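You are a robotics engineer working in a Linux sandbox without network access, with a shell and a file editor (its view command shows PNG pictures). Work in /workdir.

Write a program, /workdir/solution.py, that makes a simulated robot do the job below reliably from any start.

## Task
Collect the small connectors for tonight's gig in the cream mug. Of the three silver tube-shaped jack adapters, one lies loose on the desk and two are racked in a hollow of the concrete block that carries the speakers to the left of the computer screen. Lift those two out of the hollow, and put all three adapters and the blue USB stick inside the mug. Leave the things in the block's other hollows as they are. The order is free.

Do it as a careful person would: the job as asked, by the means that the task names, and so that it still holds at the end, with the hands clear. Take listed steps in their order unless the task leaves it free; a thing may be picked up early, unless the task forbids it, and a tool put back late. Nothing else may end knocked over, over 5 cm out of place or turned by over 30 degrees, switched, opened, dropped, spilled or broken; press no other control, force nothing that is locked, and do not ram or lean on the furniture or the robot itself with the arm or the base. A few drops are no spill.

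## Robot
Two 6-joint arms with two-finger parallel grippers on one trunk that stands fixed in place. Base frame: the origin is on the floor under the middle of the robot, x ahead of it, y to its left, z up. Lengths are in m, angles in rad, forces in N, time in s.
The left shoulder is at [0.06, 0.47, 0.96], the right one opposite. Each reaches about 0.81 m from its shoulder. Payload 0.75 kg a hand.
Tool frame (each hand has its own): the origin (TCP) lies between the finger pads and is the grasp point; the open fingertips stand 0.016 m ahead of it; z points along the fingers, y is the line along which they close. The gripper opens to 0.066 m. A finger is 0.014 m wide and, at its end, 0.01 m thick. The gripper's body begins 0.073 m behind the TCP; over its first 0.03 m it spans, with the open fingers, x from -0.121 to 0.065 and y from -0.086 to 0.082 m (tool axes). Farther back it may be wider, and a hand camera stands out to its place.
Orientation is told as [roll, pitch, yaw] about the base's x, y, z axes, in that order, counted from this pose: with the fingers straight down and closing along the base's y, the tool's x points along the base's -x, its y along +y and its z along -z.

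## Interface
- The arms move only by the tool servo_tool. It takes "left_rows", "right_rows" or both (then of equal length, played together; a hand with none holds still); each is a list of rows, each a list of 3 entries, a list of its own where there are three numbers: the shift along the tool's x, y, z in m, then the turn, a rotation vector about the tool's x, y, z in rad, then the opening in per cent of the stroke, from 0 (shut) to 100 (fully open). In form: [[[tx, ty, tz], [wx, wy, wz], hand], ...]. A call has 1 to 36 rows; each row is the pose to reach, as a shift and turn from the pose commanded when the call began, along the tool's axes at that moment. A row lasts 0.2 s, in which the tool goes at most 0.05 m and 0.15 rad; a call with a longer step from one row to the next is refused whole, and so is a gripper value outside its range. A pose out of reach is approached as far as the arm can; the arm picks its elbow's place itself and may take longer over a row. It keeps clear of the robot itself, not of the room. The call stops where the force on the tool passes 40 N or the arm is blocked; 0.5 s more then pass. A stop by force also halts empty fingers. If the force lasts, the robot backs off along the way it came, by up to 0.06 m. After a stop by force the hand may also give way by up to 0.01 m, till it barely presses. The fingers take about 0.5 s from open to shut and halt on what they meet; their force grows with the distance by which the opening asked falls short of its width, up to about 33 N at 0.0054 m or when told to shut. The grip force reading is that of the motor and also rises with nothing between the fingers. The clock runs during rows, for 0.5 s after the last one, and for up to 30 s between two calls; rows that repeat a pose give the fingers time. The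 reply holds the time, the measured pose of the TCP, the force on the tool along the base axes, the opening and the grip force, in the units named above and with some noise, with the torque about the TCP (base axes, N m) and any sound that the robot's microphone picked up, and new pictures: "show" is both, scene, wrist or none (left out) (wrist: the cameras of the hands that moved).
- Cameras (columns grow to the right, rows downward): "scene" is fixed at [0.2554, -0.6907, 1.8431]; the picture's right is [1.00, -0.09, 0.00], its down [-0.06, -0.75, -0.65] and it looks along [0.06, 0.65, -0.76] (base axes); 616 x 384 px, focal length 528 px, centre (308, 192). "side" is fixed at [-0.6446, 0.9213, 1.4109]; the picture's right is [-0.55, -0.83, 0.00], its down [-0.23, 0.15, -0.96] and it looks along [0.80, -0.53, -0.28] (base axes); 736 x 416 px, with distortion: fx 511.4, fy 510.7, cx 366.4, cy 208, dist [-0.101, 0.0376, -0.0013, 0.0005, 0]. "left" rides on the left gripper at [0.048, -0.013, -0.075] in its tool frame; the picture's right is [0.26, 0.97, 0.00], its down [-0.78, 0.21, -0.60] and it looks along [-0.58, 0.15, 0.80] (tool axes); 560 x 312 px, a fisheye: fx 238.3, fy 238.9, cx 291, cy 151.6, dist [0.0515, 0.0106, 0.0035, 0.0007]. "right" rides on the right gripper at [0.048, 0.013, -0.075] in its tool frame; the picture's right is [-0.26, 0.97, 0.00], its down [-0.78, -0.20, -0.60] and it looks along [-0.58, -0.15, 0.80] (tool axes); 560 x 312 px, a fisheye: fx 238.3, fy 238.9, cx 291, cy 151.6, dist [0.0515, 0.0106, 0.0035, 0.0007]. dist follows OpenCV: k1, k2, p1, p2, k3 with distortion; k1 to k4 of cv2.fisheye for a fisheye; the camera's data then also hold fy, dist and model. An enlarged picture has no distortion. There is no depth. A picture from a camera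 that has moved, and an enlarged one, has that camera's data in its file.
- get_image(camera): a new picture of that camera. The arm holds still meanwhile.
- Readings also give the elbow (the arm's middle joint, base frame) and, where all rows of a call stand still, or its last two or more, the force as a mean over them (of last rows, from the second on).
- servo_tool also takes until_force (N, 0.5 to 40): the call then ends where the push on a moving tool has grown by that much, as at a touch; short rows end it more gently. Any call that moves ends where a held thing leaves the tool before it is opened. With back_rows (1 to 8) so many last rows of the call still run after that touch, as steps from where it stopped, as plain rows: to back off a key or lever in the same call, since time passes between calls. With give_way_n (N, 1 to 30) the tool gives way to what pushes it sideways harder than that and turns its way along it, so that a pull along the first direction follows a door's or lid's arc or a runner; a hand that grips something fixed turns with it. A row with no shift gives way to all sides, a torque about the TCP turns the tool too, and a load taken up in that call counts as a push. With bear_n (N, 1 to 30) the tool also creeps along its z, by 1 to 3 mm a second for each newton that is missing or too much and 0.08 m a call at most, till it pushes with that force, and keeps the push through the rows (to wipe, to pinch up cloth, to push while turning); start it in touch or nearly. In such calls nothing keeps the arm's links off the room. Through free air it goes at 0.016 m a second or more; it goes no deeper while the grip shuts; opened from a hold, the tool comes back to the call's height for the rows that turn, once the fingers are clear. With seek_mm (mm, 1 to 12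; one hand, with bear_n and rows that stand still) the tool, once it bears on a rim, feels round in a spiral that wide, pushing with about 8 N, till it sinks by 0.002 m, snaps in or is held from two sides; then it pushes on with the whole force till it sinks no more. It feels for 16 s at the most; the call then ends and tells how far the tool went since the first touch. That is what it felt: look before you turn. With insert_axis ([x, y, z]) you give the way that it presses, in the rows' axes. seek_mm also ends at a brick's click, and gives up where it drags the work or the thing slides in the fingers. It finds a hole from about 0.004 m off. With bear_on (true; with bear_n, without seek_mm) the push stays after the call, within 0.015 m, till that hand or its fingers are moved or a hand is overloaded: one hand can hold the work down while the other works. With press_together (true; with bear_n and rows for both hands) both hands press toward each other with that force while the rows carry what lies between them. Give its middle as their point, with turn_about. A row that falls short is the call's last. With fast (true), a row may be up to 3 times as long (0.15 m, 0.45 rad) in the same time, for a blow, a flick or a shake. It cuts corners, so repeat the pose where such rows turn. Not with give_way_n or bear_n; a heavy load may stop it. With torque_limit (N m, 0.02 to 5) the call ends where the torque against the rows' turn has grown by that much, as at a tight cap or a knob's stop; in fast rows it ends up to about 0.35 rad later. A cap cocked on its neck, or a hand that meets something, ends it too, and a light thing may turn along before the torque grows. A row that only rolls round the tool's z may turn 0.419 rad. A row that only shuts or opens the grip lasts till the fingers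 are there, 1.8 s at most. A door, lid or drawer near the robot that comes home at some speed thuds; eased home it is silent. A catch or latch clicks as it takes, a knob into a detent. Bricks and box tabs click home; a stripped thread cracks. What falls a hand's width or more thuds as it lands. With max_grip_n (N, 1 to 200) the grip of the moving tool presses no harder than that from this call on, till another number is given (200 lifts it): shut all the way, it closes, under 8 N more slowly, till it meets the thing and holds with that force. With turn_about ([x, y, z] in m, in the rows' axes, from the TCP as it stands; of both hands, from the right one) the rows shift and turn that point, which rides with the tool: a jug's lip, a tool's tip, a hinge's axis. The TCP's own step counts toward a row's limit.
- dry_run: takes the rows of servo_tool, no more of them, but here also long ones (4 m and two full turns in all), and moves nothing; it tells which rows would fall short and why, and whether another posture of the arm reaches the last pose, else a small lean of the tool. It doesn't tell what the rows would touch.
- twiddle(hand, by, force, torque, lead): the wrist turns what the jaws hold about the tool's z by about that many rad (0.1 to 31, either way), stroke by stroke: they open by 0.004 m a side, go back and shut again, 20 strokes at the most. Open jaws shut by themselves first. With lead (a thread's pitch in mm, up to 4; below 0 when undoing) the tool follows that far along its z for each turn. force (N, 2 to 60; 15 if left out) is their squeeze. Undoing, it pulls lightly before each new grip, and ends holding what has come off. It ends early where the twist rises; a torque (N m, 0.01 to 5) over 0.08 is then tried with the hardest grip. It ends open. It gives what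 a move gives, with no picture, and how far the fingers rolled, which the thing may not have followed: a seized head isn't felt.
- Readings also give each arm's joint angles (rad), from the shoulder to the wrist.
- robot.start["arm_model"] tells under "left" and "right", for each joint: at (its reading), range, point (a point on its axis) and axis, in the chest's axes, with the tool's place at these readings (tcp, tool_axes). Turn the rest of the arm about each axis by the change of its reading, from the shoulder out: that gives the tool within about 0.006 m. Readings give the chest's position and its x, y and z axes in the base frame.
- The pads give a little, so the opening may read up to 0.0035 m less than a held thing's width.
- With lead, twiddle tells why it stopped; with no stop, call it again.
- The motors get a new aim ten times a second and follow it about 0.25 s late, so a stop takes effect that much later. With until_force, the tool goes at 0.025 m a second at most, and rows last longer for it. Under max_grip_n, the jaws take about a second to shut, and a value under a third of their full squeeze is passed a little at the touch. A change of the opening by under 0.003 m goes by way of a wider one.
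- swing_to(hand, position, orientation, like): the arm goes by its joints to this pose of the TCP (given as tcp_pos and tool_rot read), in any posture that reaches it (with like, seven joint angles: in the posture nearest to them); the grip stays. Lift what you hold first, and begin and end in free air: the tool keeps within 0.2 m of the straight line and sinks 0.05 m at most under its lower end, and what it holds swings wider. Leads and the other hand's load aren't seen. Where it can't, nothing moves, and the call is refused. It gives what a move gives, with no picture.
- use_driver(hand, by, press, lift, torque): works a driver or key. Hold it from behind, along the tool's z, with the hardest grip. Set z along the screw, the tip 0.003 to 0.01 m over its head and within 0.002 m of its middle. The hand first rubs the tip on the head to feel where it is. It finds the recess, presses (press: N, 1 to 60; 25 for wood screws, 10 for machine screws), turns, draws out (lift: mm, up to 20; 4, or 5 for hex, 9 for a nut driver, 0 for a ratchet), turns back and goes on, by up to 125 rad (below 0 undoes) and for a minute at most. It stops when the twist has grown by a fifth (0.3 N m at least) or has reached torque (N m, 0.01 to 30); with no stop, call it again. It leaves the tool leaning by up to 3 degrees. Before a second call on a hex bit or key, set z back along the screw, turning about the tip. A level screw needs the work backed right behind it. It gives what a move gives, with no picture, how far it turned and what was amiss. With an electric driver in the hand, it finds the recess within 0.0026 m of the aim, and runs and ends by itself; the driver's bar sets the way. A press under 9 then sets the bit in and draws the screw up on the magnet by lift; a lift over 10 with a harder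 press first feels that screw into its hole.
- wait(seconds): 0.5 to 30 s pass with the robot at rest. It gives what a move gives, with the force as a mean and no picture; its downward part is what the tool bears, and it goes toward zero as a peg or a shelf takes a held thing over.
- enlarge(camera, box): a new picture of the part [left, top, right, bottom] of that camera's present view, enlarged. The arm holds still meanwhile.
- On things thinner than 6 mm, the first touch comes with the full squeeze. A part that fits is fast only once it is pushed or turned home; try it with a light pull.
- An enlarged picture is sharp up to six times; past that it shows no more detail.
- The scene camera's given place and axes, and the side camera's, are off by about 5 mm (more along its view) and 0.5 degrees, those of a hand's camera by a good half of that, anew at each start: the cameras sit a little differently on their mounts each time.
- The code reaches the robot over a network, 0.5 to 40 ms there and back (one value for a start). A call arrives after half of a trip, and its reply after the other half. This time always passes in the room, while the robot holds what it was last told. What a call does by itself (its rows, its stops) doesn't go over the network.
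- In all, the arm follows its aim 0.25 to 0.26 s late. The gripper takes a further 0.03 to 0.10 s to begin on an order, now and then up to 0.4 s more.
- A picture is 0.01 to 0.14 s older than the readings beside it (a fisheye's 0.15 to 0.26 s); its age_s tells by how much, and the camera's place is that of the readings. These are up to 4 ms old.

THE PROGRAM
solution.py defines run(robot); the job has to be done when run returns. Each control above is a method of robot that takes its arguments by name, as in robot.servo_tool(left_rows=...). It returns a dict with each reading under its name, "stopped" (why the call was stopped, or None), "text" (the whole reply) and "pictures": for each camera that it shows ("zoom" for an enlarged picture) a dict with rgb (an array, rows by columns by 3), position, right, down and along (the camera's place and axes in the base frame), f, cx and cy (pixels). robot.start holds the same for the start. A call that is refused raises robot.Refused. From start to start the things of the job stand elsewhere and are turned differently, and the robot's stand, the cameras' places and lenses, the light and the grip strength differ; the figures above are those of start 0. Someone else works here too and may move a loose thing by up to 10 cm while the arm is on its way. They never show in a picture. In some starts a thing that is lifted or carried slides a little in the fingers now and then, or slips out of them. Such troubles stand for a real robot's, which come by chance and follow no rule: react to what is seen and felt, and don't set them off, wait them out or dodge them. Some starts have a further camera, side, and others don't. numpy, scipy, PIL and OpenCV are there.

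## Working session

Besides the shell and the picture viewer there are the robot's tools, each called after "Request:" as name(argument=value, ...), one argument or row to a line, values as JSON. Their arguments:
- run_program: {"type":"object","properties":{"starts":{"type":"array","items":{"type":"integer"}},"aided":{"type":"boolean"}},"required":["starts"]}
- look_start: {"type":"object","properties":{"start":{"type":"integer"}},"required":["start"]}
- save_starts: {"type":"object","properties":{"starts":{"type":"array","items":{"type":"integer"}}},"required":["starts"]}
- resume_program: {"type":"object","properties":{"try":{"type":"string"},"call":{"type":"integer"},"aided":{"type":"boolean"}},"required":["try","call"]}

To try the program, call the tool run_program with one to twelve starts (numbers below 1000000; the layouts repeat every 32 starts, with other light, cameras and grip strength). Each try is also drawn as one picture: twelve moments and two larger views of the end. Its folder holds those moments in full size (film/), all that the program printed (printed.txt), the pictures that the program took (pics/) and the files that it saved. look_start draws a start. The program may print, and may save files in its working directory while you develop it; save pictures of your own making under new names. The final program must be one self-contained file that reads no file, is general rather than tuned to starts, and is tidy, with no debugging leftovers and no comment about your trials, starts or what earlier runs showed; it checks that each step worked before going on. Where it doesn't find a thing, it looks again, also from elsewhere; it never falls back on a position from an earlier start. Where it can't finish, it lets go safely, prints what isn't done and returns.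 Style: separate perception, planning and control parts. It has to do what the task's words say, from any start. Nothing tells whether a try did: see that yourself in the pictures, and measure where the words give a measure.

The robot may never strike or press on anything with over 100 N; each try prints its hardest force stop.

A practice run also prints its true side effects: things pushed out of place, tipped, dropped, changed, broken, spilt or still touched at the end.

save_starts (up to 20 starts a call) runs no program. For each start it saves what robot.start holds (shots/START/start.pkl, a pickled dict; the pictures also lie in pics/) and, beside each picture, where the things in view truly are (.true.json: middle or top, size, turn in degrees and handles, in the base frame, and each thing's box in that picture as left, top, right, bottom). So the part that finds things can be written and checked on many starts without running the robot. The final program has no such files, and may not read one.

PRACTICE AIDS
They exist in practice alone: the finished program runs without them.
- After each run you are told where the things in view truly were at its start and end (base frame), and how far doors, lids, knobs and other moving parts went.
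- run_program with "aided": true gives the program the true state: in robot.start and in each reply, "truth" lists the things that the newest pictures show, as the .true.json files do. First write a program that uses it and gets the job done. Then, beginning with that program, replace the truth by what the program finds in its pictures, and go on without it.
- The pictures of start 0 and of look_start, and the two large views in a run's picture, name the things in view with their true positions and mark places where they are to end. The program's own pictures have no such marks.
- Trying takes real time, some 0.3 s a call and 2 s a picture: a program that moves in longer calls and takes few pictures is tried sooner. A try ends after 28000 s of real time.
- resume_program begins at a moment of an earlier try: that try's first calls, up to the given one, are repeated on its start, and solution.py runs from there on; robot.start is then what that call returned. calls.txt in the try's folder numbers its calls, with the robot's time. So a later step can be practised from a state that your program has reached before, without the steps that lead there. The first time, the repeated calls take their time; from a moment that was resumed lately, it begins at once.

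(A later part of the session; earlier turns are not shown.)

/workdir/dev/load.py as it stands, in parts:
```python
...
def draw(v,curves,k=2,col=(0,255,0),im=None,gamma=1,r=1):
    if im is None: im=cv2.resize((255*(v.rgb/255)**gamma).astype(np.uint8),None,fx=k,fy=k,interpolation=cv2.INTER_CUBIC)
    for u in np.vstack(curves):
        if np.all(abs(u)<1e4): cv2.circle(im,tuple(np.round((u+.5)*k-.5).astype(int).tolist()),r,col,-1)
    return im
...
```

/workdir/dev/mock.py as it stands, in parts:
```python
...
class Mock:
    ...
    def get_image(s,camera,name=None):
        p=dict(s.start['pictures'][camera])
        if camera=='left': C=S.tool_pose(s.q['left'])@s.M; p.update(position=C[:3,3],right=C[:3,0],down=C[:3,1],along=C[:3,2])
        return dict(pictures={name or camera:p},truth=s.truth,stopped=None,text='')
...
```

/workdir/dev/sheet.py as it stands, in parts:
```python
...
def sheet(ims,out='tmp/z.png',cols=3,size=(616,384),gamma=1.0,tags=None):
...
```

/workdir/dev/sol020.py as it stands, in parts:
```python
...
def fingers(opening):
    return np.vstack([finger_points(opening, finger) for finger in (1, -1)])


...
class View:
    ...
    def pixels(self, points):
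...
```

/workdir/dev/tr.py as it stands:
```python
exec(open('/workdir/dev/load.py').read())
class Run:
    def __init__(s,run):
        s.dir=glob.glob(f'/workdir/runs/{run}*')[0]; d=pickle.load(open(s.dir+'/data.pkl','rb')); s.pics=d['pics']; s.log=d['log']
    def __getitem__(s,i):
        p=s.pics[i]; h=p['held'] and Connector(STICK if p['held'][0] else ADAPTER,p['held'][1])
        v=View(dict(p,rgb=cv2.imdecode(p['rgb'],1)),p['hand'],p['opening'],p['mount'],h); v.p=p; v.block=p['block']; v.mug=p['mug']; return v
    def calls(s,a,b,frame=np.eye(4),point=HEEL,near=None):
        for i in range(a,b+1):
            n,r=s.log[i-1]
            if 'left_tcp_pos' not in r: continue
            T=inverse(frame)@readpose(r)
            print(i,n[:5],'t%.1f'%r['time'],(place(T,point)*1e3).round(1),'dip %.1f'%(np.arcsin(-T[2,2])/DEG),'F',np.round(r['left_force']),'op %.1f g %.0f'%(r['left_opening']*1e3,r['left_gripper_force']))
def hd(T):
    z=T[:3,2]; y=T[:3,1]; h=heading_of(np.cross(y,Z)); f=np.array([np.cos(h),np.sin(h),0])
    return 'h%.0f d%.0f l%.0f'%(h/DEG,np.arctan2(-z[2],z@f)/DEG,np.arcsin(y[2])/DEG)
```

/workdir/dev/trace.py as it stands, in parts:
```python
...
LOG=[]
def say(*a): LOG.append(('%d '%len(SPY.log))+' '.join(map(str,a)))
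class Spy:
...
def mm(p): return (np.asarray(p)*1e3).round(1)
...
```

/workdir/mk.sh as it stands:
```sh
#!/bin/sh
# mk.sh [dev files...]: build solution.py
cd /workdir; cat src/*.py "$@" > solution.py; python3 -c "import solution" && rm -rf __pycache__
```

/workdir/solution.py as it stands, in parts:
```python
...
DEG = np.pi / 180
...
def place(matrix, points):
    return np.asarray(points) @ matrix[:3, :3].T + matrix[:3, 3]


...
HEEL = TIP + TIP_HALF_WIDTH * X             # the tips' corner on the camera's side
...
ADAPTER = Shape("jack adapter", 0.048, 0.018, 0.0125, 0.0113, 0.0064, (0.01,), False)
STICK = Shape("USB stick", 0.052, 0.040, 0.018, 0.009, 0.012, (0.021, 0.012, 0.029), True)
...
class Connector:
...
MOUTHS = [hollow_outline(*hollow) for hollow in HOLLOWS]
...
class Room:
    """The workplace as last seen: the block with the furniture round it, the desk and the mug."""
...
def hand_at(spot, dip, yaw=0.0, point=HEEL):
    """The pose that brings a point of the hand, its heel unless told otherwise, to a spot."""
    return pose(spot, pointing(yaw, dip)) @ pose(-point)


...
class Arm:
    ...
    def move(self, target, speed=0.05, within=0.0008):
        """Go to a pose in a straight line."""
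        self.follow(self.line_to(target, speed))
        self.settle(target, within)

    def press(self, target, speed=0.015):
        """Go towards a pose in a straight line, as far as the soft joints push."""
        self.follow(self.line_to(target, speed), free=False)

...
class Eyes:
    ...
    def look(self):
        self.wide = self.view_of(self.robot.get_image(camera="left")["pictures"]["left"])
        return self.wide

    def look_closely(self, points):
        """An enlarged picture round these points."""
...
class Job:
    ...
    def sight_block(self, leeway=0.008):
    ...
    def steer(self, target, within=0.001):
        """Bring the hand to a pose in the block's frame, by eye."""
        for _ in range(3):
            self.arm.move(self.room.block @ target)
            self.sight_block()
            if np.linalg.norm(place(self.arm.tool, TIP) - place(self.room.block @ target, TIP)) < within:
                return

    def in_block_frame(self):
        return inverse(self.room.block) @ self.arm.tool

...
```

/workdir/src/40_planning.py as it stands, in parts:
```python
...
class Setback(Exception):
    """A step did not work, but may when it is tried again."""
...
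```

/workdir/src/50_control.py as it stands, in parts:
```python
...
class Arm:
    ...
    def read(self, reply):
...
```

```bash
cd /workdir; cat > dev/t.sh <<'E'
#!/bin/sh
# t.sh RUN_START from to: trace lines, shortened
sed -e 's/STOP stopped in \(row [0-9]*\).*limit at \([0-9]*\) N.*/STOP \1 \2N/' -e "s/Setback('stopped in.*/stop/" -e 's/array(//g; s/np.float64//g; s/  */ /g; s/\[ /[/g' /workdir/runs/$1*/trace.txt | awk -v a=${2:-0} -v b=${3:-99999} '$1>=a && $1<=b' | cut -c1-${4:-150}
E
chmod +x dev/t.sh; dev/t.sh 021_start65 19
```

```text
20 find_mug p5 ([463.8, 60.1, 800.5]), 0.69) 0.2s
20 with_handle p5 -78 0.0s
20 fetch_racked
20 look_into_hollow
32 find_barrel_faces p12 0.66[6.4 -19.4 6.4] 0.63[3. 19.8 6.6] 0.28[53.9 -12.4 5.6] j[692 283 1000] y-58 t90 m[464 33 847] y-85 t0 j[714 250 1000] y-6
32 plan_barrel_grasp p12 h-6 d24 l0 heel [15.4 -19.4 3. ] op 21 gap 1.7 0.4s
32 plan_barrel_grasp p12 h4 d24 l0 heel [12. 19.8 3. ] op 21 gap 1.5 0.7s
32 take_barrel
36 steer p13 heel [-11.9 19.6 7.4] miss [0.1 -0.2 -0.6] F [8. -6. -0.]
37 STOP row 5 40N
38 EXC in steer stop
41 fetch_racked
41 look_into_hollow
53 find_barrel_faces p20 0.68[3.7 19.6 6.5] 0.68[7.4 -19.8 6.3] 0.27[132.8 -16. 6.2] j[692 283 1000] y-58 t90 m[464 33 847] y-85 t0 j[714 250 1000] y-
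53 plan_barrel_grasp p20 h-8 d24 l0 heel [16.4 -19.8 3. ] op 21 gap 1.6 0.4s
53 plan_barrel_grasp p20 h6 d24 l0 heel [12.7 19.6 3. ] op 21 gap 1.6 0.7s
53 take_barrel
58 steer p21 heel [-11.9 20.6 7. ] miss [0.1 1.1 -1. ] F [-10. 8. -4.]
59 STOP row 5 40N
60 EXC in steer stop
63 fetch_racked
63 look_into_hollow
75 find_barrel_faces p28 0.68[1.2 19.5 6.2] 0.66[6.7 -19.7 6.1] 0.26[41. -13. 6.2] j[692 283 1000] y-58 t90 m[464 33 847] y-85 t0 j[714 250 1000] y-60
75 plan_barrel_grasp p28 h-8 d24 l0 heel [15.7 -19.7 3. ] op 21 gap 1.6 0.3s
75 plan_barrel_grasp p28 h2 d24 l0 heel [10.2 19.5 3. ] op 21 gap 1.5 0.6s
75 take_barrel
80 steer p29 heel [-12. 20.2 7.4] miss [0. 0.7 -0.6] F [8. -5. 1.]
83 steer p30 heel [10.5 19.5 6.2] miss [0.3 0.1 1.2] F [3. -2. -2.]
85 grip p30 op 11.9 held [8.3 0. 4.6 -0.2 -114.3 -0.3] j[693 283 1000] y-59 t90 m[464 33 847] y-85 t0 j[714 250 1000] y-60 t90 j[524 130 806] y-90 t90
85 deliver
88 plan_release p30 h-15 d80 l0 mid [7.9 -2.2 56.4] 0.7s
90 find_mug p31 ([463.5, 55.5, 799.9]), 0.67) 0.2s
93 find_mug p32 ([463.6, 53.4, 800.6]), 0.53) 0.1s
93 sight_rim p32 mug [463.6 53.4 800.6] held mid [7.3 0.1 129. ] j[471 51 932] y-111 t146 m[464 33 847] y-85 t0 j[714 250 1000] y-60 t90 j[524 130 806
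102 fetch_racked
102 look_into_hollow
115 find_barrel_faces p39 0.68[6.6 -19.6 6.5] 0.25[117.3 -8. 5.7] 0.25[62.8 -27.8 5.9] j[459 51 813] y-111 t90 m[464 33 847] y-85 t0 j[714 250 1000] y
115 plan_barrel_grasp p39 h-8 d21 l0 heel [15.6 -19.6 3. ] op 21 gap 1.5 0.4s
115 take_barrel
121 steer p41 heel [-12.3 -20.1 8.6] miss [-0.3 -0.5 -0.4] F [2. -2. -2.]
122 STOP row 5 47N
123 EXC in steer stop
126 fetch_racked
126 look_into_hollow
138 find_barrel_faces p48 0.56[8. -19.4 6.3] 0.26[54.8 -13.1 6.3] 0.25[68.7 -28.8 6.3] j[459 51 813] y-111 t90 m[464 33 847] y-85 t0 j[714 250 1000] y
138 plan_barrel_grasp p48 h-6 d24 l0 heel [17. -19.4 3. ] op 21 gap 1.5 0.5s
138 take_barrel
149 steer p50 heel [-11.3 -19.6 8.5] miss [0.7 -0.2 -0.5] F [-9. 7. -4.]
153 steer p51 heel [17.4 -18.9 4.1] miss [0.4 0.5 1.1] F [7. -6. -1.]
155 grip p51 op 12.0 held [9.5 0. 5.9 0. -114.6 0. ] j[459 51 813] y-111 t90 m[464 33 847] y-85 t0 j[714 247 1000] y-69 t90 j[524 130 806] y-90 t90 u[
155 deliver
158 plan_release p51 h89 d110 l0 mid [-0.2 -11. 59.1] 0.5s
160 find_mug p52 ([461.4, 55.1, 798.4]), 0.74) 0.3s
164 find_mug p53 ([461.2, 53.7, 796.8]), 0.55) 0.1s
164 sight_rim p53 mug [461.2 53.7 796.8] held mid [-0.6 -10.4 131.3] j[459 51 813] y-111 t90 m[464 33 847] y-85 t0 j[460 43 936] y-7 t177 j[524 130 80
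171 fetch_racked
171 look_into_hollow
183 find_barrel_faces p60 0.23[122.7 -1. 6.3] 0.23[114.5 -31.2 8.5] 0.22[119.4 -8.7 6.2] j[458 54 812] y-101 t96 m[464 33 847] y-85 t0 j[472 48 819] y
183 fetch_loose jack adapter
183 search jack adapter
187 find_mug p61 ([466.8, 51.8, 798.2]), 0.65) 0.2s
187 find_connectors p61 0.50[522.8 136.6 810. ] h0 0.25[473.3 46.6 810. ] h-170 0.20[611.3 -101.9 810. ] h90 0.18[690.8 210.1 810. ] h90 2.1s
188 find_connectors p62 0.62[511.8 136.6 810. ] h0 1.1s
188 plan_desk_grasp p62 h-0 d95 l-12 tip [9.8 -0.4 -2. ] op 30 gap 18 0.4s
190 find_connectors p63 0.75[523. 139.4 810. ] h4 0.8s
190 find_mug p63 ([474.6, 46.4, 784.9]), 0.5) 0.2s
193 find_connectors p64 0.70[521.9 136.2 810. ] h0 0.7s
195 find_connectors p65 0.63[521.6 134.5 810. ] h0 0.8s
208 touch_down p65 800.5 F [-6. 6. 10.]
209 find_connectors p66 0.57[518.8 132.8 806.1] h0 0.8s
211 grip p66 op 11.0 held [16.3 -0.5 14.7 0.9 173.7 -18.3] j[458 54 812] y-101 t96 m[464 33 847] y-85 t0 j[472 48 819] y-87 t85 j[524 130 806] y-95 t9
211 deliver
212 plan_release p66 h74 d110 l0 mid [-0.4 -3.2 68.1] 0.6s
214 find_mug p67 ([460.9, 53.4, 798. ]), 0.68) 0.2s
218 find_mug p68 ([461.6, 53.3, 797.4]), 0.55) 0.1s
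218 sight_rim p68 mug [461.6 53.3 797.4] held mid [-1.4 -2.4 115.2] j[458 54 812] y-101 t96 m[464 33 847] y-85 t0 j[472 48 819] y-87 t85 j[461 53 911]
227 fetch_loose jack adapter
227 search jack adapter
230 find_mug p69 ([466.6, 51.5, 798. ]), 0.62) 0.2s
230 find_connectors p69 0.28[476.3 49.6 810. ] h180 0.17[690.8 210.1 810. ] h90 0.16[609.8 -101.9 810. ] h90 3.1s
230 fetch_loose USB stick
230 search USB stick
233 find_mug p70 ([466.3, 52. , 798.2]), 0.66) 0.2s
233 find_connectors p70 0.67[591.8 85.6 808.8] h10 2.2s
234 find_connectors p71 0.75[589.8 84.6 808.8] h0 1.5s
234 plan_desk_grasp p71 h165 d105 l12 tip [20.8 0.3 1. ] op 40 gap 16 2.3s
236 find_connectors p72 0.61[597.5 79. 808.8] h4 1.1s
236 find_mug p72 ([477.4, 50.6, 806.5]), 0.81) 0.3s
236 plan_desk_grasp p72 h165 d106 l18 tip [20.4 1.2 3. ] op 40 gap 13 8.4s
238 find_connectors p73 0.59[594. 77.6 808.8] h4 1.2s
238 find_mug p73 ([475.1, 49.5, 805. ]), 0.76) 0.3s
242 find_connectors p74 0.65[595. 76.6 808.8] h4 0.8s
244 find_connectors p75 0.61[594.7 75.5 808.8] h4 0.7s
258 touch_down p75 800.7 F [-26. 18. 5.]
259 find_connectors p76 0.40[595.8 71.3 805.2] h12 0.8s
262 EXC in grip Setback('the fingers did not get the USB stick')
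263 fetch_loose USB stick
263 search USB stick
267 find_mug p77 ([466.7, 51.8, 798.4]), 0.7) 0.3s
267 find_connectors p77 0.70[593.3 75.1 808.8] h-10 3.0s
268 find_connectors p78 0.78[591.3 75.1 808.8] h-10 1.5s
268 plan_desk_grasp p78 h165 d110 l0 tip [30. -0.3 -2.8] op 40 gap 8 3.2s
270 find_connectors p79 0.69[597.6 66. 808.8] h-10 1.1s
270 find_mug p79 ([467.9, 45.1, 794.6]), 0.67) 0.3s
270 plan_desk_grasp p79 h165 d115 l0 tip [30.1 -0.3 -2.4] op 40 gap 6 4.8s
272 find_connectors p80 0.69[597.6 65.3 808.8] h-10 1.1s
272 find_mug p80 ([469.5, 46.4, 799.8]), 0.71) 0.3s
277 find_connectors p81 0.70[595.8 64.3 808.8] h-10 0.8s
280 find_connectors p82 0.72[596.9 62.5 808.8] h-10 0.8s
296 touch_down p82 800.1 F [-21. 17. 6.]
297 find_connectors p83 0.49[597.7 60.8 804.6] h-14 0.8s
299 grip p83 op 17.2 held [-23.6 -0. 0.2 175.5 -0.1 38.9] j[457 55 812] y-99 t96 m[464 33 847] y-85 t0 j[472 47 816] y-51 t106 j[456 48 818] y3 t79 u[
299 deliver
300 plan_release p83 h149 d100 l0 mid [1.7 -1. 73.4] 0.6s
302 find_mug p84 ([464.8, 54.3, 797.6]), 0.62) 0.2s
306 find_mug p85 ([465.4, 54.7, 789.3]), 0.44) 0.1s
306 sight_rim p85 mug [465.4 54.7 789.3] held mid [1.6 -0.7 124.5] j[457 55 812] y-99 t96 m[464 33 847] y-85 t0 j[472 47 816] y-51 t106 j[456 48 818] 
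313 fetch_loose USB stick
313 search USB stick
316 find_mug p86 ([466.6, 51.8, 797.9]), 0.67) 0.3s
316 find_connectors p86 3.0s
```

```bash
cd /workdir; cat > tmp/a.py <<'E'
exec(open('/workdir/dev/tr.py').read())
R=Run('021_start65')
for a,b,p in ((33,39,13),(54,60,21),(76,86,29),(119,123,41),(147,155,50)):
    R.calls(a,b,R[p].block); print()
for i in (37,59,122): print(R.log[i-1][1])
E
python3 tmp/a.py; dev/t.sh 021_start66 19 140 | grep -v find_mug
```

```text
33 servo t68.1 [-56.5  -0.5  15.5] dip 19.7 F [ 6. -6.  0.] op 20.4 g 0
34 servo t70.6 [-11.8  19.    9.2] dip 24.5 F [ 8. -8.  1.] op 20.4 g 0
35 servo t72.1 [-12.3  19.8   7.6] dip 24.8 F [ 8. -6. -0.] op 20.4 g 0
37 servo t73.6 [-5.5 19.7  7.1] dip 25.3 F [  9. -10.   5.] op 22.5 g 4
38 swing t74.9 [-5.9 20.2  7.1] dip 25.1 F [-7.  6. -4.] op 27.6 g 1
39 servo t76.4 [-10.9  21.3   9.1] dip 25.3 F [ 13. -10.  -0.] op 20.5 g 0

54 servo t96.4 [-55.6   0.3  17.8] dip 19.9 F [-1.  0. -2.] op 21.3 g 0
55 servo t98.8 [-11.4  19.2   6.4] dip 24.7 F [ 4. -2. -0.] op 21.3 g 0
56 servo t100.3 [-11.9  19.1   6.4] dip 24.7 F [ 8. -6.  0.] op 21.3 g 0
57 servo t101.8 [-11.8  20.7   6.9] dip 24.6 F [-10.   8.  -4.] op 21.3 g 0
59 servo t103.3 [-4.6 17.8  2.8] dip 25.2 F [ 12. -11.   1.] op 21.3 g 0
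60 swing t104.1 [-4.9 17.   1.7] dip 25.3 F [-3.  2. -3.] op 24.5 g 0

76 servo t125.1 [-54.5  -1.   16.8] dip 19.4 F [ 3. -2. -1.] op 20.5 g 0
77 servo t127.4 [-12.3  19.4   6.6] dip 24.6 F [-6.  7. -4.] op 20.5 g 0
78 servo t128.9 [-11.6  18.4   9.5] dip 24.4 F [ 5. -3. -2.] op 20.5 g 0
79 servo t130.4 [-12.   19.6   7.5] dip 24.4 F [ 8. -5.  1.] op 20.5 g 0
81 servo t132.4 [ 9.1 18.4  3.8] dip 24.8 F [ 2. -1. -1.] op 20.5 g 0
82 servo t134.0 [10.6 18.8  5.2] dip 24.7 F [ 3. -2. -2.] op 20.5 g 0
84 servo t135.6 [11.1 19.  -0.6] dip 24.7 F [-4.  3.  2.] op 20.5 g 0
85 servo t136.9 [11.3 18.8 -1.1] dip 24.4 F [ 8. -6.  7.] op 11.9 g 24
86 servo t138.4 [ 6.1 19.7  2.2] dip 24.3 F [-8.  6. -3.] op 11.9 g 23

120 servo t191.7 [-12.5 -19.5   8.4] dip 21.1 F [ 2. -2. -2.] op 20.9 g 0
122 servo t193.2 [ -4.4 -22.7   8.2] dip 21.9 F [ 2. -6.  5.] op 15.9 g 0
123 swing t193.9 [ -4.4 -22.    8.4] dip 21.6 F [-6.  4. -2.] op 17.1 g 0

147 servo t226.8 [-11.3 -20.    9.8] dip 24.3 F [10. -9.  1.] op 20.5 g 0
148 servo t228.3 [-11.4 -19.5   9.1] dip 24.4 F [-9.  7. -4.] op 20.5 g 0
150 servo t230.3 [ 16.3 -19.8   3.3] dip 24.6 F [ 4. -4. -1.] op 20.5 g 0
151 servo t231.8 [ 16.3 -18.5   3.3] dip 24.6 F [-1.  0. -2.] op 20.5 g 0
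152 servo t233.4 [ 16.9 -19.6   3.7] dip 24.4 F [ 7. -6. -1.] op 20.5 g 0
154 servo t235.0 [ 16.6 -19.7   1.2] dip 24.9 F [-21.  14.  -2.] op 20.4 g 0
155 servo t236.3 [ 16.8 -19.9   1.2] dip 24.9 F [-18.  11.  -0.] op 12.0 g 23

{'stopped': 'stopped in row 5 (left hand): the force on the tool passed its limit at 40 N (the readings are from after the stop); the commanded pose is now the measured one', 'time': 73.6, 'left_tcp_pos': [0.6578, 0.2593, 1.0184], 'left_tool_rot': [-0.194, -1.152, 0.789], 'left_force': [8.9, -10.2, 4.6], 'left_ft_torque': [0.06, 0.1, 0.38], 'left_opening': 0.0225, 'left_gripper_force': 4.1, 'left_joint angles': [0.609, 0.735, 0.0, 0.986, -1.187, 1.161, 1.642], 'left_elbow': [0.2641, 0.3289, 1.1415], 'right_tcp_pos': [0.2003, -0.5504, 1.1501], 'right_tool_rot': [-0.002, 0.0, -0.002], 'right_force': [-0.3, 0.2, -0.2], 'right_ft_torque': [0.04, 0.02, 0.02], 'right_opening': 0.0662, 'right_gripper_force': 0.0, 'right_joint angles': [-0.517, -0.593, 0.0, 1.796, -0.002, 1.939, -0.518], 'right_elbow': [-0.0421, -0.4103, 1.2443], "left joints allow a turn about the tool's z of": [4.712, -1.396], 'chest position': [-0.0004, 0.0, 0.96], 'chest axes': [[1.0, 0.0, 0.0005], [0.0, 1.0, 0.0], [-0.0005, 0.0, 1.0]], 'stops so far': '1, the hardest at 40 N', 'stopped in row 5 (left hand)': 'the force on the tool passed its limit at 40 N (the readings are from after the stop); the commanded pose is now the measured one', 'truth': [{'name': 'jack adapter', 'centre': [0.692, 0.283, 1.0], 'size': [0.013, 0.011, 0.048], 'yaw': -58.0, 'tilt': 90, 'foot_top_z': [0.994, 1.005]}, {'name': 'mug', 'centre': [0.464, 0.033, 0.847], 'size': [0.116, 0.078, 0.095], 'yaw': -85.0, 'tilt': 0, 'foot_top_z': [0.8, 0.895], 'handles': [[0.469, -0.02, 0.855]]}, {'name': 'jack adapter',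 'centre': [0.714, 0.25, 1.0], 'size': [0.013, 0.011, 0.048], 'yaw': -60.0, 'tilt': 90, 'foot_top_z': [0.994, 1.005]}, {'name': 'jack adapter', 'centre': [0.524, 0.13, 0.806], 'size': [0.013, 0.011, 0.048], 'yaw': -90.0, 'tilt': 90, 'foot_top_z': [0.8, 0.811]}, {'name': 'usb stick', 'centre': [0.596, 0.07, 0.804], 'size': [0.018, 0.009, 0.052], 'yaw': -90.0, 'tilt': 90, 'foot_top_z': [0.8, 0.809]}]}
{'stopped': 'stopped in row 5 (left hand): the force on the tool passed its limit at 40 N (the readings are from after the stop); the commanded pose is now the measured one', 'time': 103.3, 'left_tcp_pos': [0.6597, 0.2577, 1.0146], 'left_tool_rot': [-0.176, -1.156, 0.8], 'left_force': [12.3, -10.6, 1.4], 'left_ft_torque': [-0.01, 0.17, 0.28], 'left_opening': 0.0213, 'left_gripper_force': 0.0, 'left_joint angles': [0.614, 0.773, 0.0, 0.927, -1.182, 1.201, 1.63], 'left_elbow': [0.2646, 0.325, 1.1317], 'right_tcp_pos': [0.2004, -0.5503, 1.1502], 'right_tool_rot': [-0.002, 0.0, 0.0], 'right_force': [0.2, 0.5, -0.1], 'right_ft_torque': [-0.01, -0.08, 0.04], 'right_opening': 0.0662, 'right_gripper_force': 0.0, 'right_joint angles': [-0.517, -0.593, 0.0, 1.796, -0.003, 1.939, -0.518], 'right_elbow': [-0.042, -0.412, 1.2421], "left joints allow a turn about the tool's z of": [4.712, -1.396], 'chest position': [-0.0001, 0.0, 0.96], 'chest axes': [[1.0, -0.0001, 0.0002], [0.0001, 1.0, 0.0], [-0.0002, 0.0, 1.0]], 'stops so far': '2, the hardest at 40 N', 'stopped in row 5 (left hand)': 'the force on the tool passed its limit at 40 N (the readings are from after the stop); the commanded pose is now the measured one', 'truth': [{'name': 'jack adapter', 'centre': [0.692, 0.283, 1.0], 'size': [0.013, 0.011, 0.048], 'yaw': -58.0, 'tilt': 90, 'foot_top_z': [0.994, 1.005]}, {'name': 'mug', 'centre':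 [0.464, 0.033, 0.847], 'size': [0.116, 0.078, 0.095], 'yaw': -85.0, 'tilt': 0, 'foot_top_z': [0.8, 0.895], 'handles': [[0.469, -0.02, 0.855]]}, {'name': 'jack adapter', 'centre': [0.714, 0.25, 1.0], 'size': [0.013, 0.011, 0.048], 'yaw': -60.0, 'tilt': 90, 'foot_top_z': [0.994, 1.005]}, {'name': 'jack adapter', 'centre': [0.524, 0.13, 0.806], 'size': [0.013, 0.011, 0.048], 'yaw': -90.0, 'tilt': 90, 'foot_top_z': [0.8, 0.811]}, {'name': 'usb stick', 'centre': [0.596, 0.07, 0.804], 'size': [0.018, 0.009, 0.052], 'yaw': -90.0, 'tilt': 90, 'foot_top_z': [0.8, 0.809]}]}
{'stopped': 'stopped in row 5 (left hand): the force on the tool passed its limit at 47 N (the readings are from after the stop); the commanded pose is now the measured one', 'time': 193.2, 'left_tcp_pos': [0.6775, 0.2235, 1.0187], 'left_tool_rot': [-0.196, -1.215, 0.568], 'left_force': [1.6, -5.7, 5.0], 'left_ft_torque': [-0.25, -0.08, -0.44], 'left_opening': 0.0159, 'left_gripper_force': 0.1, 'left_joint angles': [0.616, 0.74, 0.0, 1.014, -1.271, 0.951, 1.62], 'left_elbow': [0.2602, 0.3275, 1.1404], 'right_tcp_pos': [0.2004, -0.5503, 1.1502], 'right_tool_rot': [-0.004, 0.0, 0.0], 'right_force': [0.5, 0.4, -0.4], 'right_ft_torque': [0.03, 0.02, -0.01], 'right_opening': 0.0662, 'right_gripper_force': 0.0, 'right_joint angles': [-0.517, -0.593, 0.0, 1.796, -0.003, 1.937, -0.518], 'right_elbow': [-0.042, -0.412, 1.2421], "left joints allow a turn about the tool's z of": [4.538, -1.396], 'chest position': [-0.0004, 0.0001, 0.96], 'chest axes': [[1.0, 0.0, 0.0006], [0.0, 1.0, -0.0001], [-0.0006, 0.0001, 1.0]], 'stops so far': '3, the hardest at 47 N', 'stopped in row 5 (left hand)': 'the force on the tool passed its limit at 47 N (the readings are from after the stop); the commanded pose is now the measured one',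 'truth': [{'name': 'jack adapter', 'centre': [0.459, 0.051, 0.813], 'size': [0.013, 0.011, 0.048], 'yaw': -111.0, 'tilt': 90, 'foot_top_z': [0.807, 0.818]}, {'name': 'mug', 'centre': [0.464, 0.033, 0.847], 'size': [0.116, 0.078, 0.095], 'yaw': -85.0, 'tilt': 0, 'foot_top_z': [0.8, 0.895], 'handles': [[0.469, -0.02, 0.855]]}, {'name': 'jack adapter', 'centre': [0.714, 0.25, 1.0], 'size': [0.013, 0.011, 0.048], 'yaw': -60.0, 'tilt': 90, 'foot_top_z': [0.994, 1.005]}, {'name': 'jack adapter', 'centre': [0.524, 0.13, 0.806], 'size': [0.013, 0.011, 0.048], 'yaw': -90.0, 'tilt': 90, 'foot_top_z': [0.8, 0.811]}, {'name': 'usb stick', 'centre': [0.596, 0.07, 0.804], 'size': [0.018, 0.009, 0.052], 'yaw': -90.0, 'tilt': 90, 'foot_top_z': [0.8, 0.809]}]}
20 with_handle p5 21 0.0s
20 fetch_racked
20 look_into_hollow
32 find_barrel_faces p12 0.68[6.1 -19.6 6.5] 0.66[3. 19.5 6.6] 0.26[122.6 -3. 6.3] j[642 333 1000] y-58 t90 m[426 73 847] y24 t0 j[664 300 1000] y-60 
32 plan_barrel_grasp p12 h-6 d24 l0 heel [15.1 -19.6 3. ] op 21 gap 1.6 0.4s
32 plan_barrel_grasp p12 h4 d24 l0 heel [12. 19.5 3. ] op 21 gap 1.6 0.6s
32 take_barrel
42 steer p14 heel [-12. 19.2 8.9] miss [0. -0.3 0.9] F [2. -1. -2.]
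43 STOP row 6 40N
44 EXC in steer stop
47 fetch_racked
47 look_into_hollow
59 find_barrel_faces p21 0.70[1.6 19.5 6.5] 0.69[6.6 -19.6 6.5] 0.24[130.1 -2.7 6.3] j[642 333 1000] y-58 t90 m[426 73 847] y24 t0 j[664 300 1000] y-6
59 plan_barrel_grasp p21 h-6 d24 l0 heel [15.6 -19.6 3. ] op 21 gap 1.5 0.4s
59 plan_barrel_grasp p21 h2 d24 l0 heel [10.6 19.5 3. ] op 21 gap 1.5 0.6s
59 take_barrel
64 steer p22 heel [-12.1 19.9 8.7] miss [-0.1 0.4 0.7] F [6. -6. -0.]
65 STOP row 5 40N
66 EXC in steer stop
69 fetch_racked
69 look_into_hollow
81 find_barrel_faces p29 0.69[2.1 19.4 6.5] 0.67[6.5 -19.5 6.4] 0.25[66.8 -14.4 5. ] j[642 333 1000] y-58 t90 m[426 73 847] y24 t0 j[664 300 1000] y-6
81 plan_barrel_grasp p29 h-6 d24 l0 heel [15.5 -19.5 3. ] op 21 gap 1.5 0.4s
81 plan_barrel_grasp p29 h2 d24 l0 heel [11.1 19.4 3. ] op 21 gap 1.5 0.5s
81 take_barrel
91 steer p31 heel [-11.4 18.9 9.7] miss [0.6 -0.5 1.7] F [2. -0. -0.]
94 steer p32 heel [11. 19.4 4.4] miss [-0.1 -0. 0.4] F [5. -4. -2.]
96 grip p32 op 11.9 held [10.9 0. 5.2 0.1 -114.4 0.2] j[642 333 1000] y-58 t90 m[426 73 847] y24 t0 j[664 300 1000] y-60 t90 j[474 180 806] y-90 t90 u
96 deliver
99 plan_release p32 h41 d80 l0 mid [4.3 3.8 56.4] 1.0s
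103 sight_rim p34 mug [410.4 68.3 801. ] held mid [4.8 5.1 129.7] j[415 73 931] y-47 t147 m[426 73 847] y24 t0 j[664 300 1000] y-60 t90 j[474 180 806]
108 fetch_racked
108 look_into_hollow
121 find_barrel_faces p41 0.68[6.4 -19.6 6.4] 0.26[128. -0.8 6.3] 0.25[112.1 -15.5 5.2] j[414 60 813] y128 t90 m[426 73 847] y24 t0 j[664 300 1000] y-
121 plan_barrel_grasp p41 h-6 d24 l0 heel [15.4 -19.6 3. ] op 21 gap 1.5 0.7s
121 take_barrel
136 steer p44 heel [-11.7 -18.8 7.8] miss [0.3 0.8 -1.2] F [-3. 4. -2.]
138 steer p45 heel [15.1 -19.6 3.5] miss [-0.3 -0.1 0.5] F [-7. 6. -5.]
140 grip p45 op 11.8 held [11.8 0. 6. 0.3 -114.2 0.5] j[414 60 813] y128 t90 m[426 73 847] y24 t0 j[665 297 1000] y-68 t91 j[474 180 806] y-90 t90 u[5
140 deliver
```

```bash
cd /workdir; cat > dev/mklab.py <<'E'
# mklab.py RUN PIC script.py : builds solution.py that restores the state of that picture and runs lab(job)
import sys,os
exec(open('/workdir/dev/tr.py').read())
R=Run(sys.argv[1]); p=R.pics[int(sys.argv[2])]
L=lambda a:None if a is None else np.round(a,6).tolist()
s=f'''
def run(robot):
    global SPY,JOB
    SPY=Spy(robot); JOB=job=Job(SPY)
    job.eyes.mount=np.array({L(p['mount'])}); job.room=Room(np.array({L(p['block'])}))
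    mug={L(p['mug'])}
    if mug: job.room.mug=np.array(mug); job.mug_known=True
    held={(bool(p['held'][0]),L(p['held'][1])) if p['held'] else None}
    if held: job.arm.held=Connector(STICK if held[0] else ADAPTER,np.array(held[1])); job.arm.grip=0.0
    try: lab(job)
    finally:
        open('trace.txt','w').write('\\n'.join(LOG)+'\\n'); pickle.dump(dict(pics=SPY.pics,log=SPY.log),open('data.pkl','wb'))
'''
open('/workdir/tmp/labrun.py','w').write(s)
os.system(f'/workdir/mk.sh dev/trace.py {sys.argv[3]} tmp/labrun.py')
print('picture was call',p['call'],R.dir)
E
cat > tmp/lab.py <<'E'
def lab(job):
    a=job.arm
    job.sight_block()
    def rep(tag):
        T=job.in_block_frame(); say(tag,mm(place(T,HEEL)),hd(T),'F',np.round(SPY.rd['left_force']),np.round(SPY.rd['left_ft_torque'],1),'op %.1f'%(a.opening*1e3))
    for y,z,dip,yaw in ((19.6,7.5,24.5,4),(19.6,7.5,24.5,4),(15,12,24.5,4),(19.6,7.5,10,4)):
        try:
            job.steer(hand_at((-.012,y/1e3,z/1e3),dip*DEG,yaw*DEG),.0015)
            for x in (-9,-6,-3,0,3,6,9):
                goal=hand_at((x/1e3,y/1e3,z/1e3),dip*DEG,yaw*DEG)
                a.press(job.room.block@goal); rep('x %d'%x)
                if x/1e3-place(job.in_block_frame(),HEEL)[0]>.006: break
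            job.eyes.look(); job.eyes.look_closely(place(job.room.block,1.15*MOUTHS[0])); SPY.get_image(camera='scene')
        except Setback as e: rep('stop')
        a.move(job.room.block@hand_at((-.02,y/1e3,z/1e3),dip*DEG,yaw*DEG),within=.004)
E
python3 dev/mklab.py 021_start65 13 tmp/lab.py
```

```text
picture was call 36 /workdir/runs/021_start65
```

Request:
resume_program(
  try="021_start65",
  call=36,
  aided=true,
)

```text
start 65: the program ran to its end; ended at 139 s after 61 calls; force stops 0; side effects: none; picture: runs/022_start65/film.png
truly, at the start (base frame, m): jack adapter middle [0.692, 0.283, 1.0], turned -58.0 degrees; mug middle [0.464, 0.033, 0.847], turned -85.0 degrees; jack adapter middle [0.714, 0.25, 1.0], turned -60.0 degrees; jack adapter middle [0.524, 0.13, 0.806], turned -90.0 degrees; usb stick middle [0.596, 0.07, 0.804], turned -90.0 degrees; piano c 2 key middle [0.442, -0.048, 0.73], turned to -0.0 degrees (shut 0.0, open 3.0); piano d 2 key middle [0.443, -0.072, 0.731], turned to -0.0 degrees (shut 0.0, open 3.0); piano e 2 key middle [0.442, -0.096, 0.73], turned to -0.0 degrees (shut 0.0, open 3.0); piano f 2 key middle [0.441, -0.119, 0.73], turned to -0.0 degrees (shut 0.0, open 3.0); floor lamp switch middle [0.635, 0.93, 0.991], turned to 24.0 degrees (shut 0.0, open 24.0); piano g 2 key middle [0.442, -0.142, 0.73], turned to -0.0 degrees (shut 0.0, open 3.0); piano a 2 key middle [0.442, -0.167, 0.73], turned to -0.0 degrees (shut 0.0, open 3.0); piano b 2 key middle [0.441, -0.19, 0.73], turned to -0.0 degrees (shut 0.0, open 3.0); ctrl key middle [0.49, -0.289, 0.807], slid to -0.0 (shut 0.0, open 0.002); piano c 3 key middle [0.442, -0.213, 0.73], turned to -0.0 degrees (shut 0.0, open 3.0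); piano d 3 key middle [0.443, -0.237, 0.731], turned to -0.0 degrees (shut 0.0, open 3.0)
truly, at the end (base frame, m): jack adapter middle [0.692, 0.283, 1.0], turned -58.0 degrees; mug middle [0.464, 0.033, 0.847], turned -85.0 degrees; jack adapter middle [0.714, 0.25, 1.0], turned -60.0 degrees; jack adapter middle [0.524, 0.13, 0.806], turned -90.0 degrees; usb stick middle [0.596, 0.07, 0.804], turned -90.0 degrees; recorder record button middle [0.622, 0.242, 0.875], slid to -0.0 (shut 0.0, open 0.002); recorder play button middle [0.618, 0.26, 0.875], slid to -0.0 (shut 0.0, open 0.002); pocket tuner middle [0.761, 0.176, 1.013], turned -59.0 degrees; recorder check button middle [0.614, 0.278, 0.875], slid to -0.0 (shut 0.0, open 0.002); recorder new button middle [0.61, 0.296, 0.875], slid to -0.0 (shut 0.0, open 0.002); recorder power button middle [0.606, 0.314, 0.875], slid to -0.0 (shut 0.0, open 0.002); portable recorder middle [0.638, 0.283, 0.848], turned -78.0 degrees; concrete block middle [0.843, 0.219, 1.018], turned -62.0 degrees; wooden wedge middle [0.801, 0.069, 1.006], turned -130.0 degrees; active speaker middle [0.888, 0.22, 1.184], turned -68.0 degrees; headphone splitter middle [1.0, 0.195, 0.864], turned -90.0 degrees
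truly, parts that move: piano c 2 key turns from 0 (shut) to 3 (open) degrees: -0 at the start, -0 to -0 on the way, -0 at the end; piano d 2 key turns from 0 (shut) to 3 (open) degrees: -0 at the start, -0 to -0 on the way, -0 at the end; piano e 2 key turns from 0 (shut) to 3 (open) degrees: -0 at the start, -0 to -0 on the way, -0 at the end; piano f 2 key turns from 0 (shut) to 3 (open) degrees: -0 at the start, -0 to -0 on the way, -0 at the end; floor lamp switch turns from 0 (shut) to 24 (open) degrees: 24 at the start, 24 to 24 on the way, 24 at the end; piano g 2 key turns from 0 (shut) to 3 (open) degrees: -0 at the start, -0 to -0 on the way, -0 at the end; piano a 2 key turns from 0 (shut) to 3 (open) degrees: -0 at the start, -0 to -0 on the way, -0 at the end; piano b 2 key turns from 0 (shut) to 3 (open) degrees: -0 at the start, -0 to -0 on the way, -0 at the end
```

```bash
cd /workdir; dev/t.sh 022; cat > tmp/a.py <<'E'
exec(open('/workdir/dev/tr.py').read())
R=Run('022')
idx=[i for i,p in enumerate(R.pics) if p.get('model') is None]
print(idx,[R.pics[i].get('model') for i in range(len(R.pics))])
E
python3 tmp/a.py; cat dev/sheet.py
```

```text
4 steer p1 heel [-12. 19.7 7.5] miss [0. 0.1 0. ] F [3. -2. -0.]
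5 x -9 [-10.3 19. 7.6] h4 d25 l-0 F [-17. 11. -0.] [-0. 0.1 0.4] op 20.5
6 x -6 [-6.9 19.4 8.6] h4 d24 l-0 F [-18. 11. -0.] [0.1 0.1 0.4] op 20.5
7 x -3 [-4.2 19. 7. ] h4 d24 l-0 F [-18. 11. -0.] [0.1 0.1 0.3] op 20.5
8 x 0 [-0.9 18.5 7.9] h4 d24 l-0 F [-16. 10. -1.] [0.2 0. 0.3] op 20.5
9 x 3 [1.7 18.4 7.5] h4 d24 l-0 F [-19. 12. -0.] [0.2 0. 0.3] op 20.5
10 x 6 [5.1 19.1 7.6] h4 d24 l-0 F [-17. 10. -0.] [0.2 0. 0.4] op 20.5
11 x 9 [7.5 18.9 7.8] h4 d24 l-0 F [-20. 12. -1.] [0.2 0. 0.3] op 20.5
18 steer p5 heel [-11.8 19.4 7.7] miss [0.2 -0.2 0.2] F [-4. 3. -4.]
19 x -9 [-8.3 20.1 7.9] h4 d25 l-0 F [-16. 10. 0.] [0.2 0. 0.3] op 20.5
20 x -6 [-5.9 19.9 7.3] h4 d25 l-0 F [-18. 12. -1.] [0.2 -0. 0.3] op 20.5
21 x -3 [-5.6 19.2 7.4] h4 d25 l-0 F [-26. 13. -1.] [0. -0.2 0. ] op 21.4
22 x 0 [-5.4 18.9 7.3] h4 d25 l-0 F [-27. 13. -1.] [-0. -0.1 -0.1] op 21.9
23 x 3 [-4.9 18. 7.2] h5 d25 l-1 F [-32. 12. 0.] [0.1 -0.1 0.6] op 23.0
35 steer p10 heel [-12.1 15.5 11.6] miss [-0.1 0.5 -0.4] F [9. -8. 2.]
36 x -9 [-8.7 15.6 10.7] h4 d24 l0 F [-18. 12. -2.] [0.1 -0.1 0.1] op 20.6
37 x -6 [-6.6 15.6 10.6] h4 d24 l0 F [-20. 13. -1.] [0.2 -0. 0.2] op 20.6
38 x -3 [-3.2 15.6 10.6] h4 d24 l0 F [-14. 8. -0.] [0.2 -0. 0.3] op 20.6
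39 x 0 [-0.8 16.1 11. ] h4 d24 l0 F [-18. 12. -1.] [0.2 0. 0.4] op 20.6
40 x 3 [2.3 16.1 10.7] h4 d24 l0 F [-19. 12. -2.] [0.2 0. 0.3] op 20.6
41 x 6 [5.2 15.9 11.1] h4 d24 l0 F [-20. 12. -2.] [0.2 0. 0.3] op 20.6
42 x 9 [8.9 16.1 11.1] h4 d24 l0 F [-20. 11. -1.] [0.2 0. 0.3] op 20.6
51 steer p15 heel [-12.6 19.7 7.7] miss [-0.6 0.1 0.2] F [0. 1. -2.]
52 x -9 [-9.5 19.8 6.2] h4 d10 l-0 F [-17. 12. 2.] [0.2 -0.2 0.3] op 20.6
53 x -6 [-6.4 18.9 4.2] h4 d10 l-0 F [-11. 6. 2.] [-0.1 0. 0.4] op 20.6
54 x -3 [-3.4 19.8 5.6] h4 d10 l-0 F [3. -3. -8.] [0. -0.1 0.2] op 20.6
55 x 0 [-2.3 19.6 6.9] h4 d10 l-1 F [-2. -3. -8.] [0.1 -0.2 0.4] op 20.8
56 x 3 [-1.6 18.9 6.7] h4 d10 l-1 F [-28. 14. 3.] [-0.2 0. 0. ] op 22.4
57 x 6 [-1.4 18.5 6.6] h4 d10 l-1 F [-34. 12. 2.] [0.1 -0. 0.6] op 23.2
[3, 4, 7, 8, 12, 13, 17, 18] ['fisheye', 'fisheye', 'fisheye', None, None, 'fisheye', 'fisheye', None, None, 'fisheye', 'fisheye', 'fisheye', None, None, 'fisheye', 'fisheye', 'fisheye', None, None]
import pickle,cv2,numpy as np,sys
def sheet(ims,out='tmp/z.png',cols=3,size=(616,384),gamma=1.0,tags=None):
    o=[]
    for k,i in enumerate(ims):
        s=min(size[0]/i.shape[1],size[1]/i.shape[0]); j=cv2.resize(i,None,fx=s,fy=s,interpolation=cv2.INTER_CUBIC if s>1 else cv2.INTER_AREA)
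        c=np.zeros((size[1],size[0],3),np.uint8); j=j[:size[1],:size[0]]; c[:j.shape[0],:j.shape[1]]=(255*(j/255.)**gamma).astype(np.uint8)
        if tags: cv2.putText(c,str(tags[k]),(3,14),0,.5,(0,255,0),1)
        o.append(c)
    while len(o)%cols: o.append(o[0]*0)
    cv2.imwrite(out,np.vstack([np.hstack(o[i:i+cols]) for i in range(0,len(o),cols)])[:,:,::-1])
if __name__=='__main__':
    d=pickle.load(open(sys.argv[1]+'/data.pkl','rb')); P=d['pics']
    if len(sys.argv)>2: P=[P[i] for i in eval(sys.argv[2])]
    sheet([p['rgb'] for p in P],tags=[p['tag'] for p in P],gamma=.85)
```

```bash
cd /workdir; cat > tmp/a.py <<'E'
exec(open('/workdir/dev/tr.py').read())
R=Run('022')
ims=[]
for i in (3,7,17):
    v=R[i]; B=v.block
    im=draw(v,[v.pixels(place(B,MOUTHS[0]))],k=1,gamma=.7)
    im=draw(v,[v.pixels(place(v.hand,fingers(v.opening)[fingers(v.opening)[:,2]>-.02]))],k=1,im=im,col=(255,0,0))
    ims.append(im[::-1,::-1].copy())
sheet(ims,cols=3,size=(520,520))
E
python3 tmp/a.py; ls dev; grep -n "def lab\|^#" dev/e1[0-9].py dev/e[5-9].py | head -40
```

```text
dbg.py
e1.py
e10.py
e2.py
e3.py
e4.py
e5.py
e6.py
e7.py
e8.py
e9.py
load.py
mklab.py
mock.py
sheet.py
sol020.py
state.py
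state.sh
t.sh
tr.py
trace.py
xlib.py
xvis.py
```

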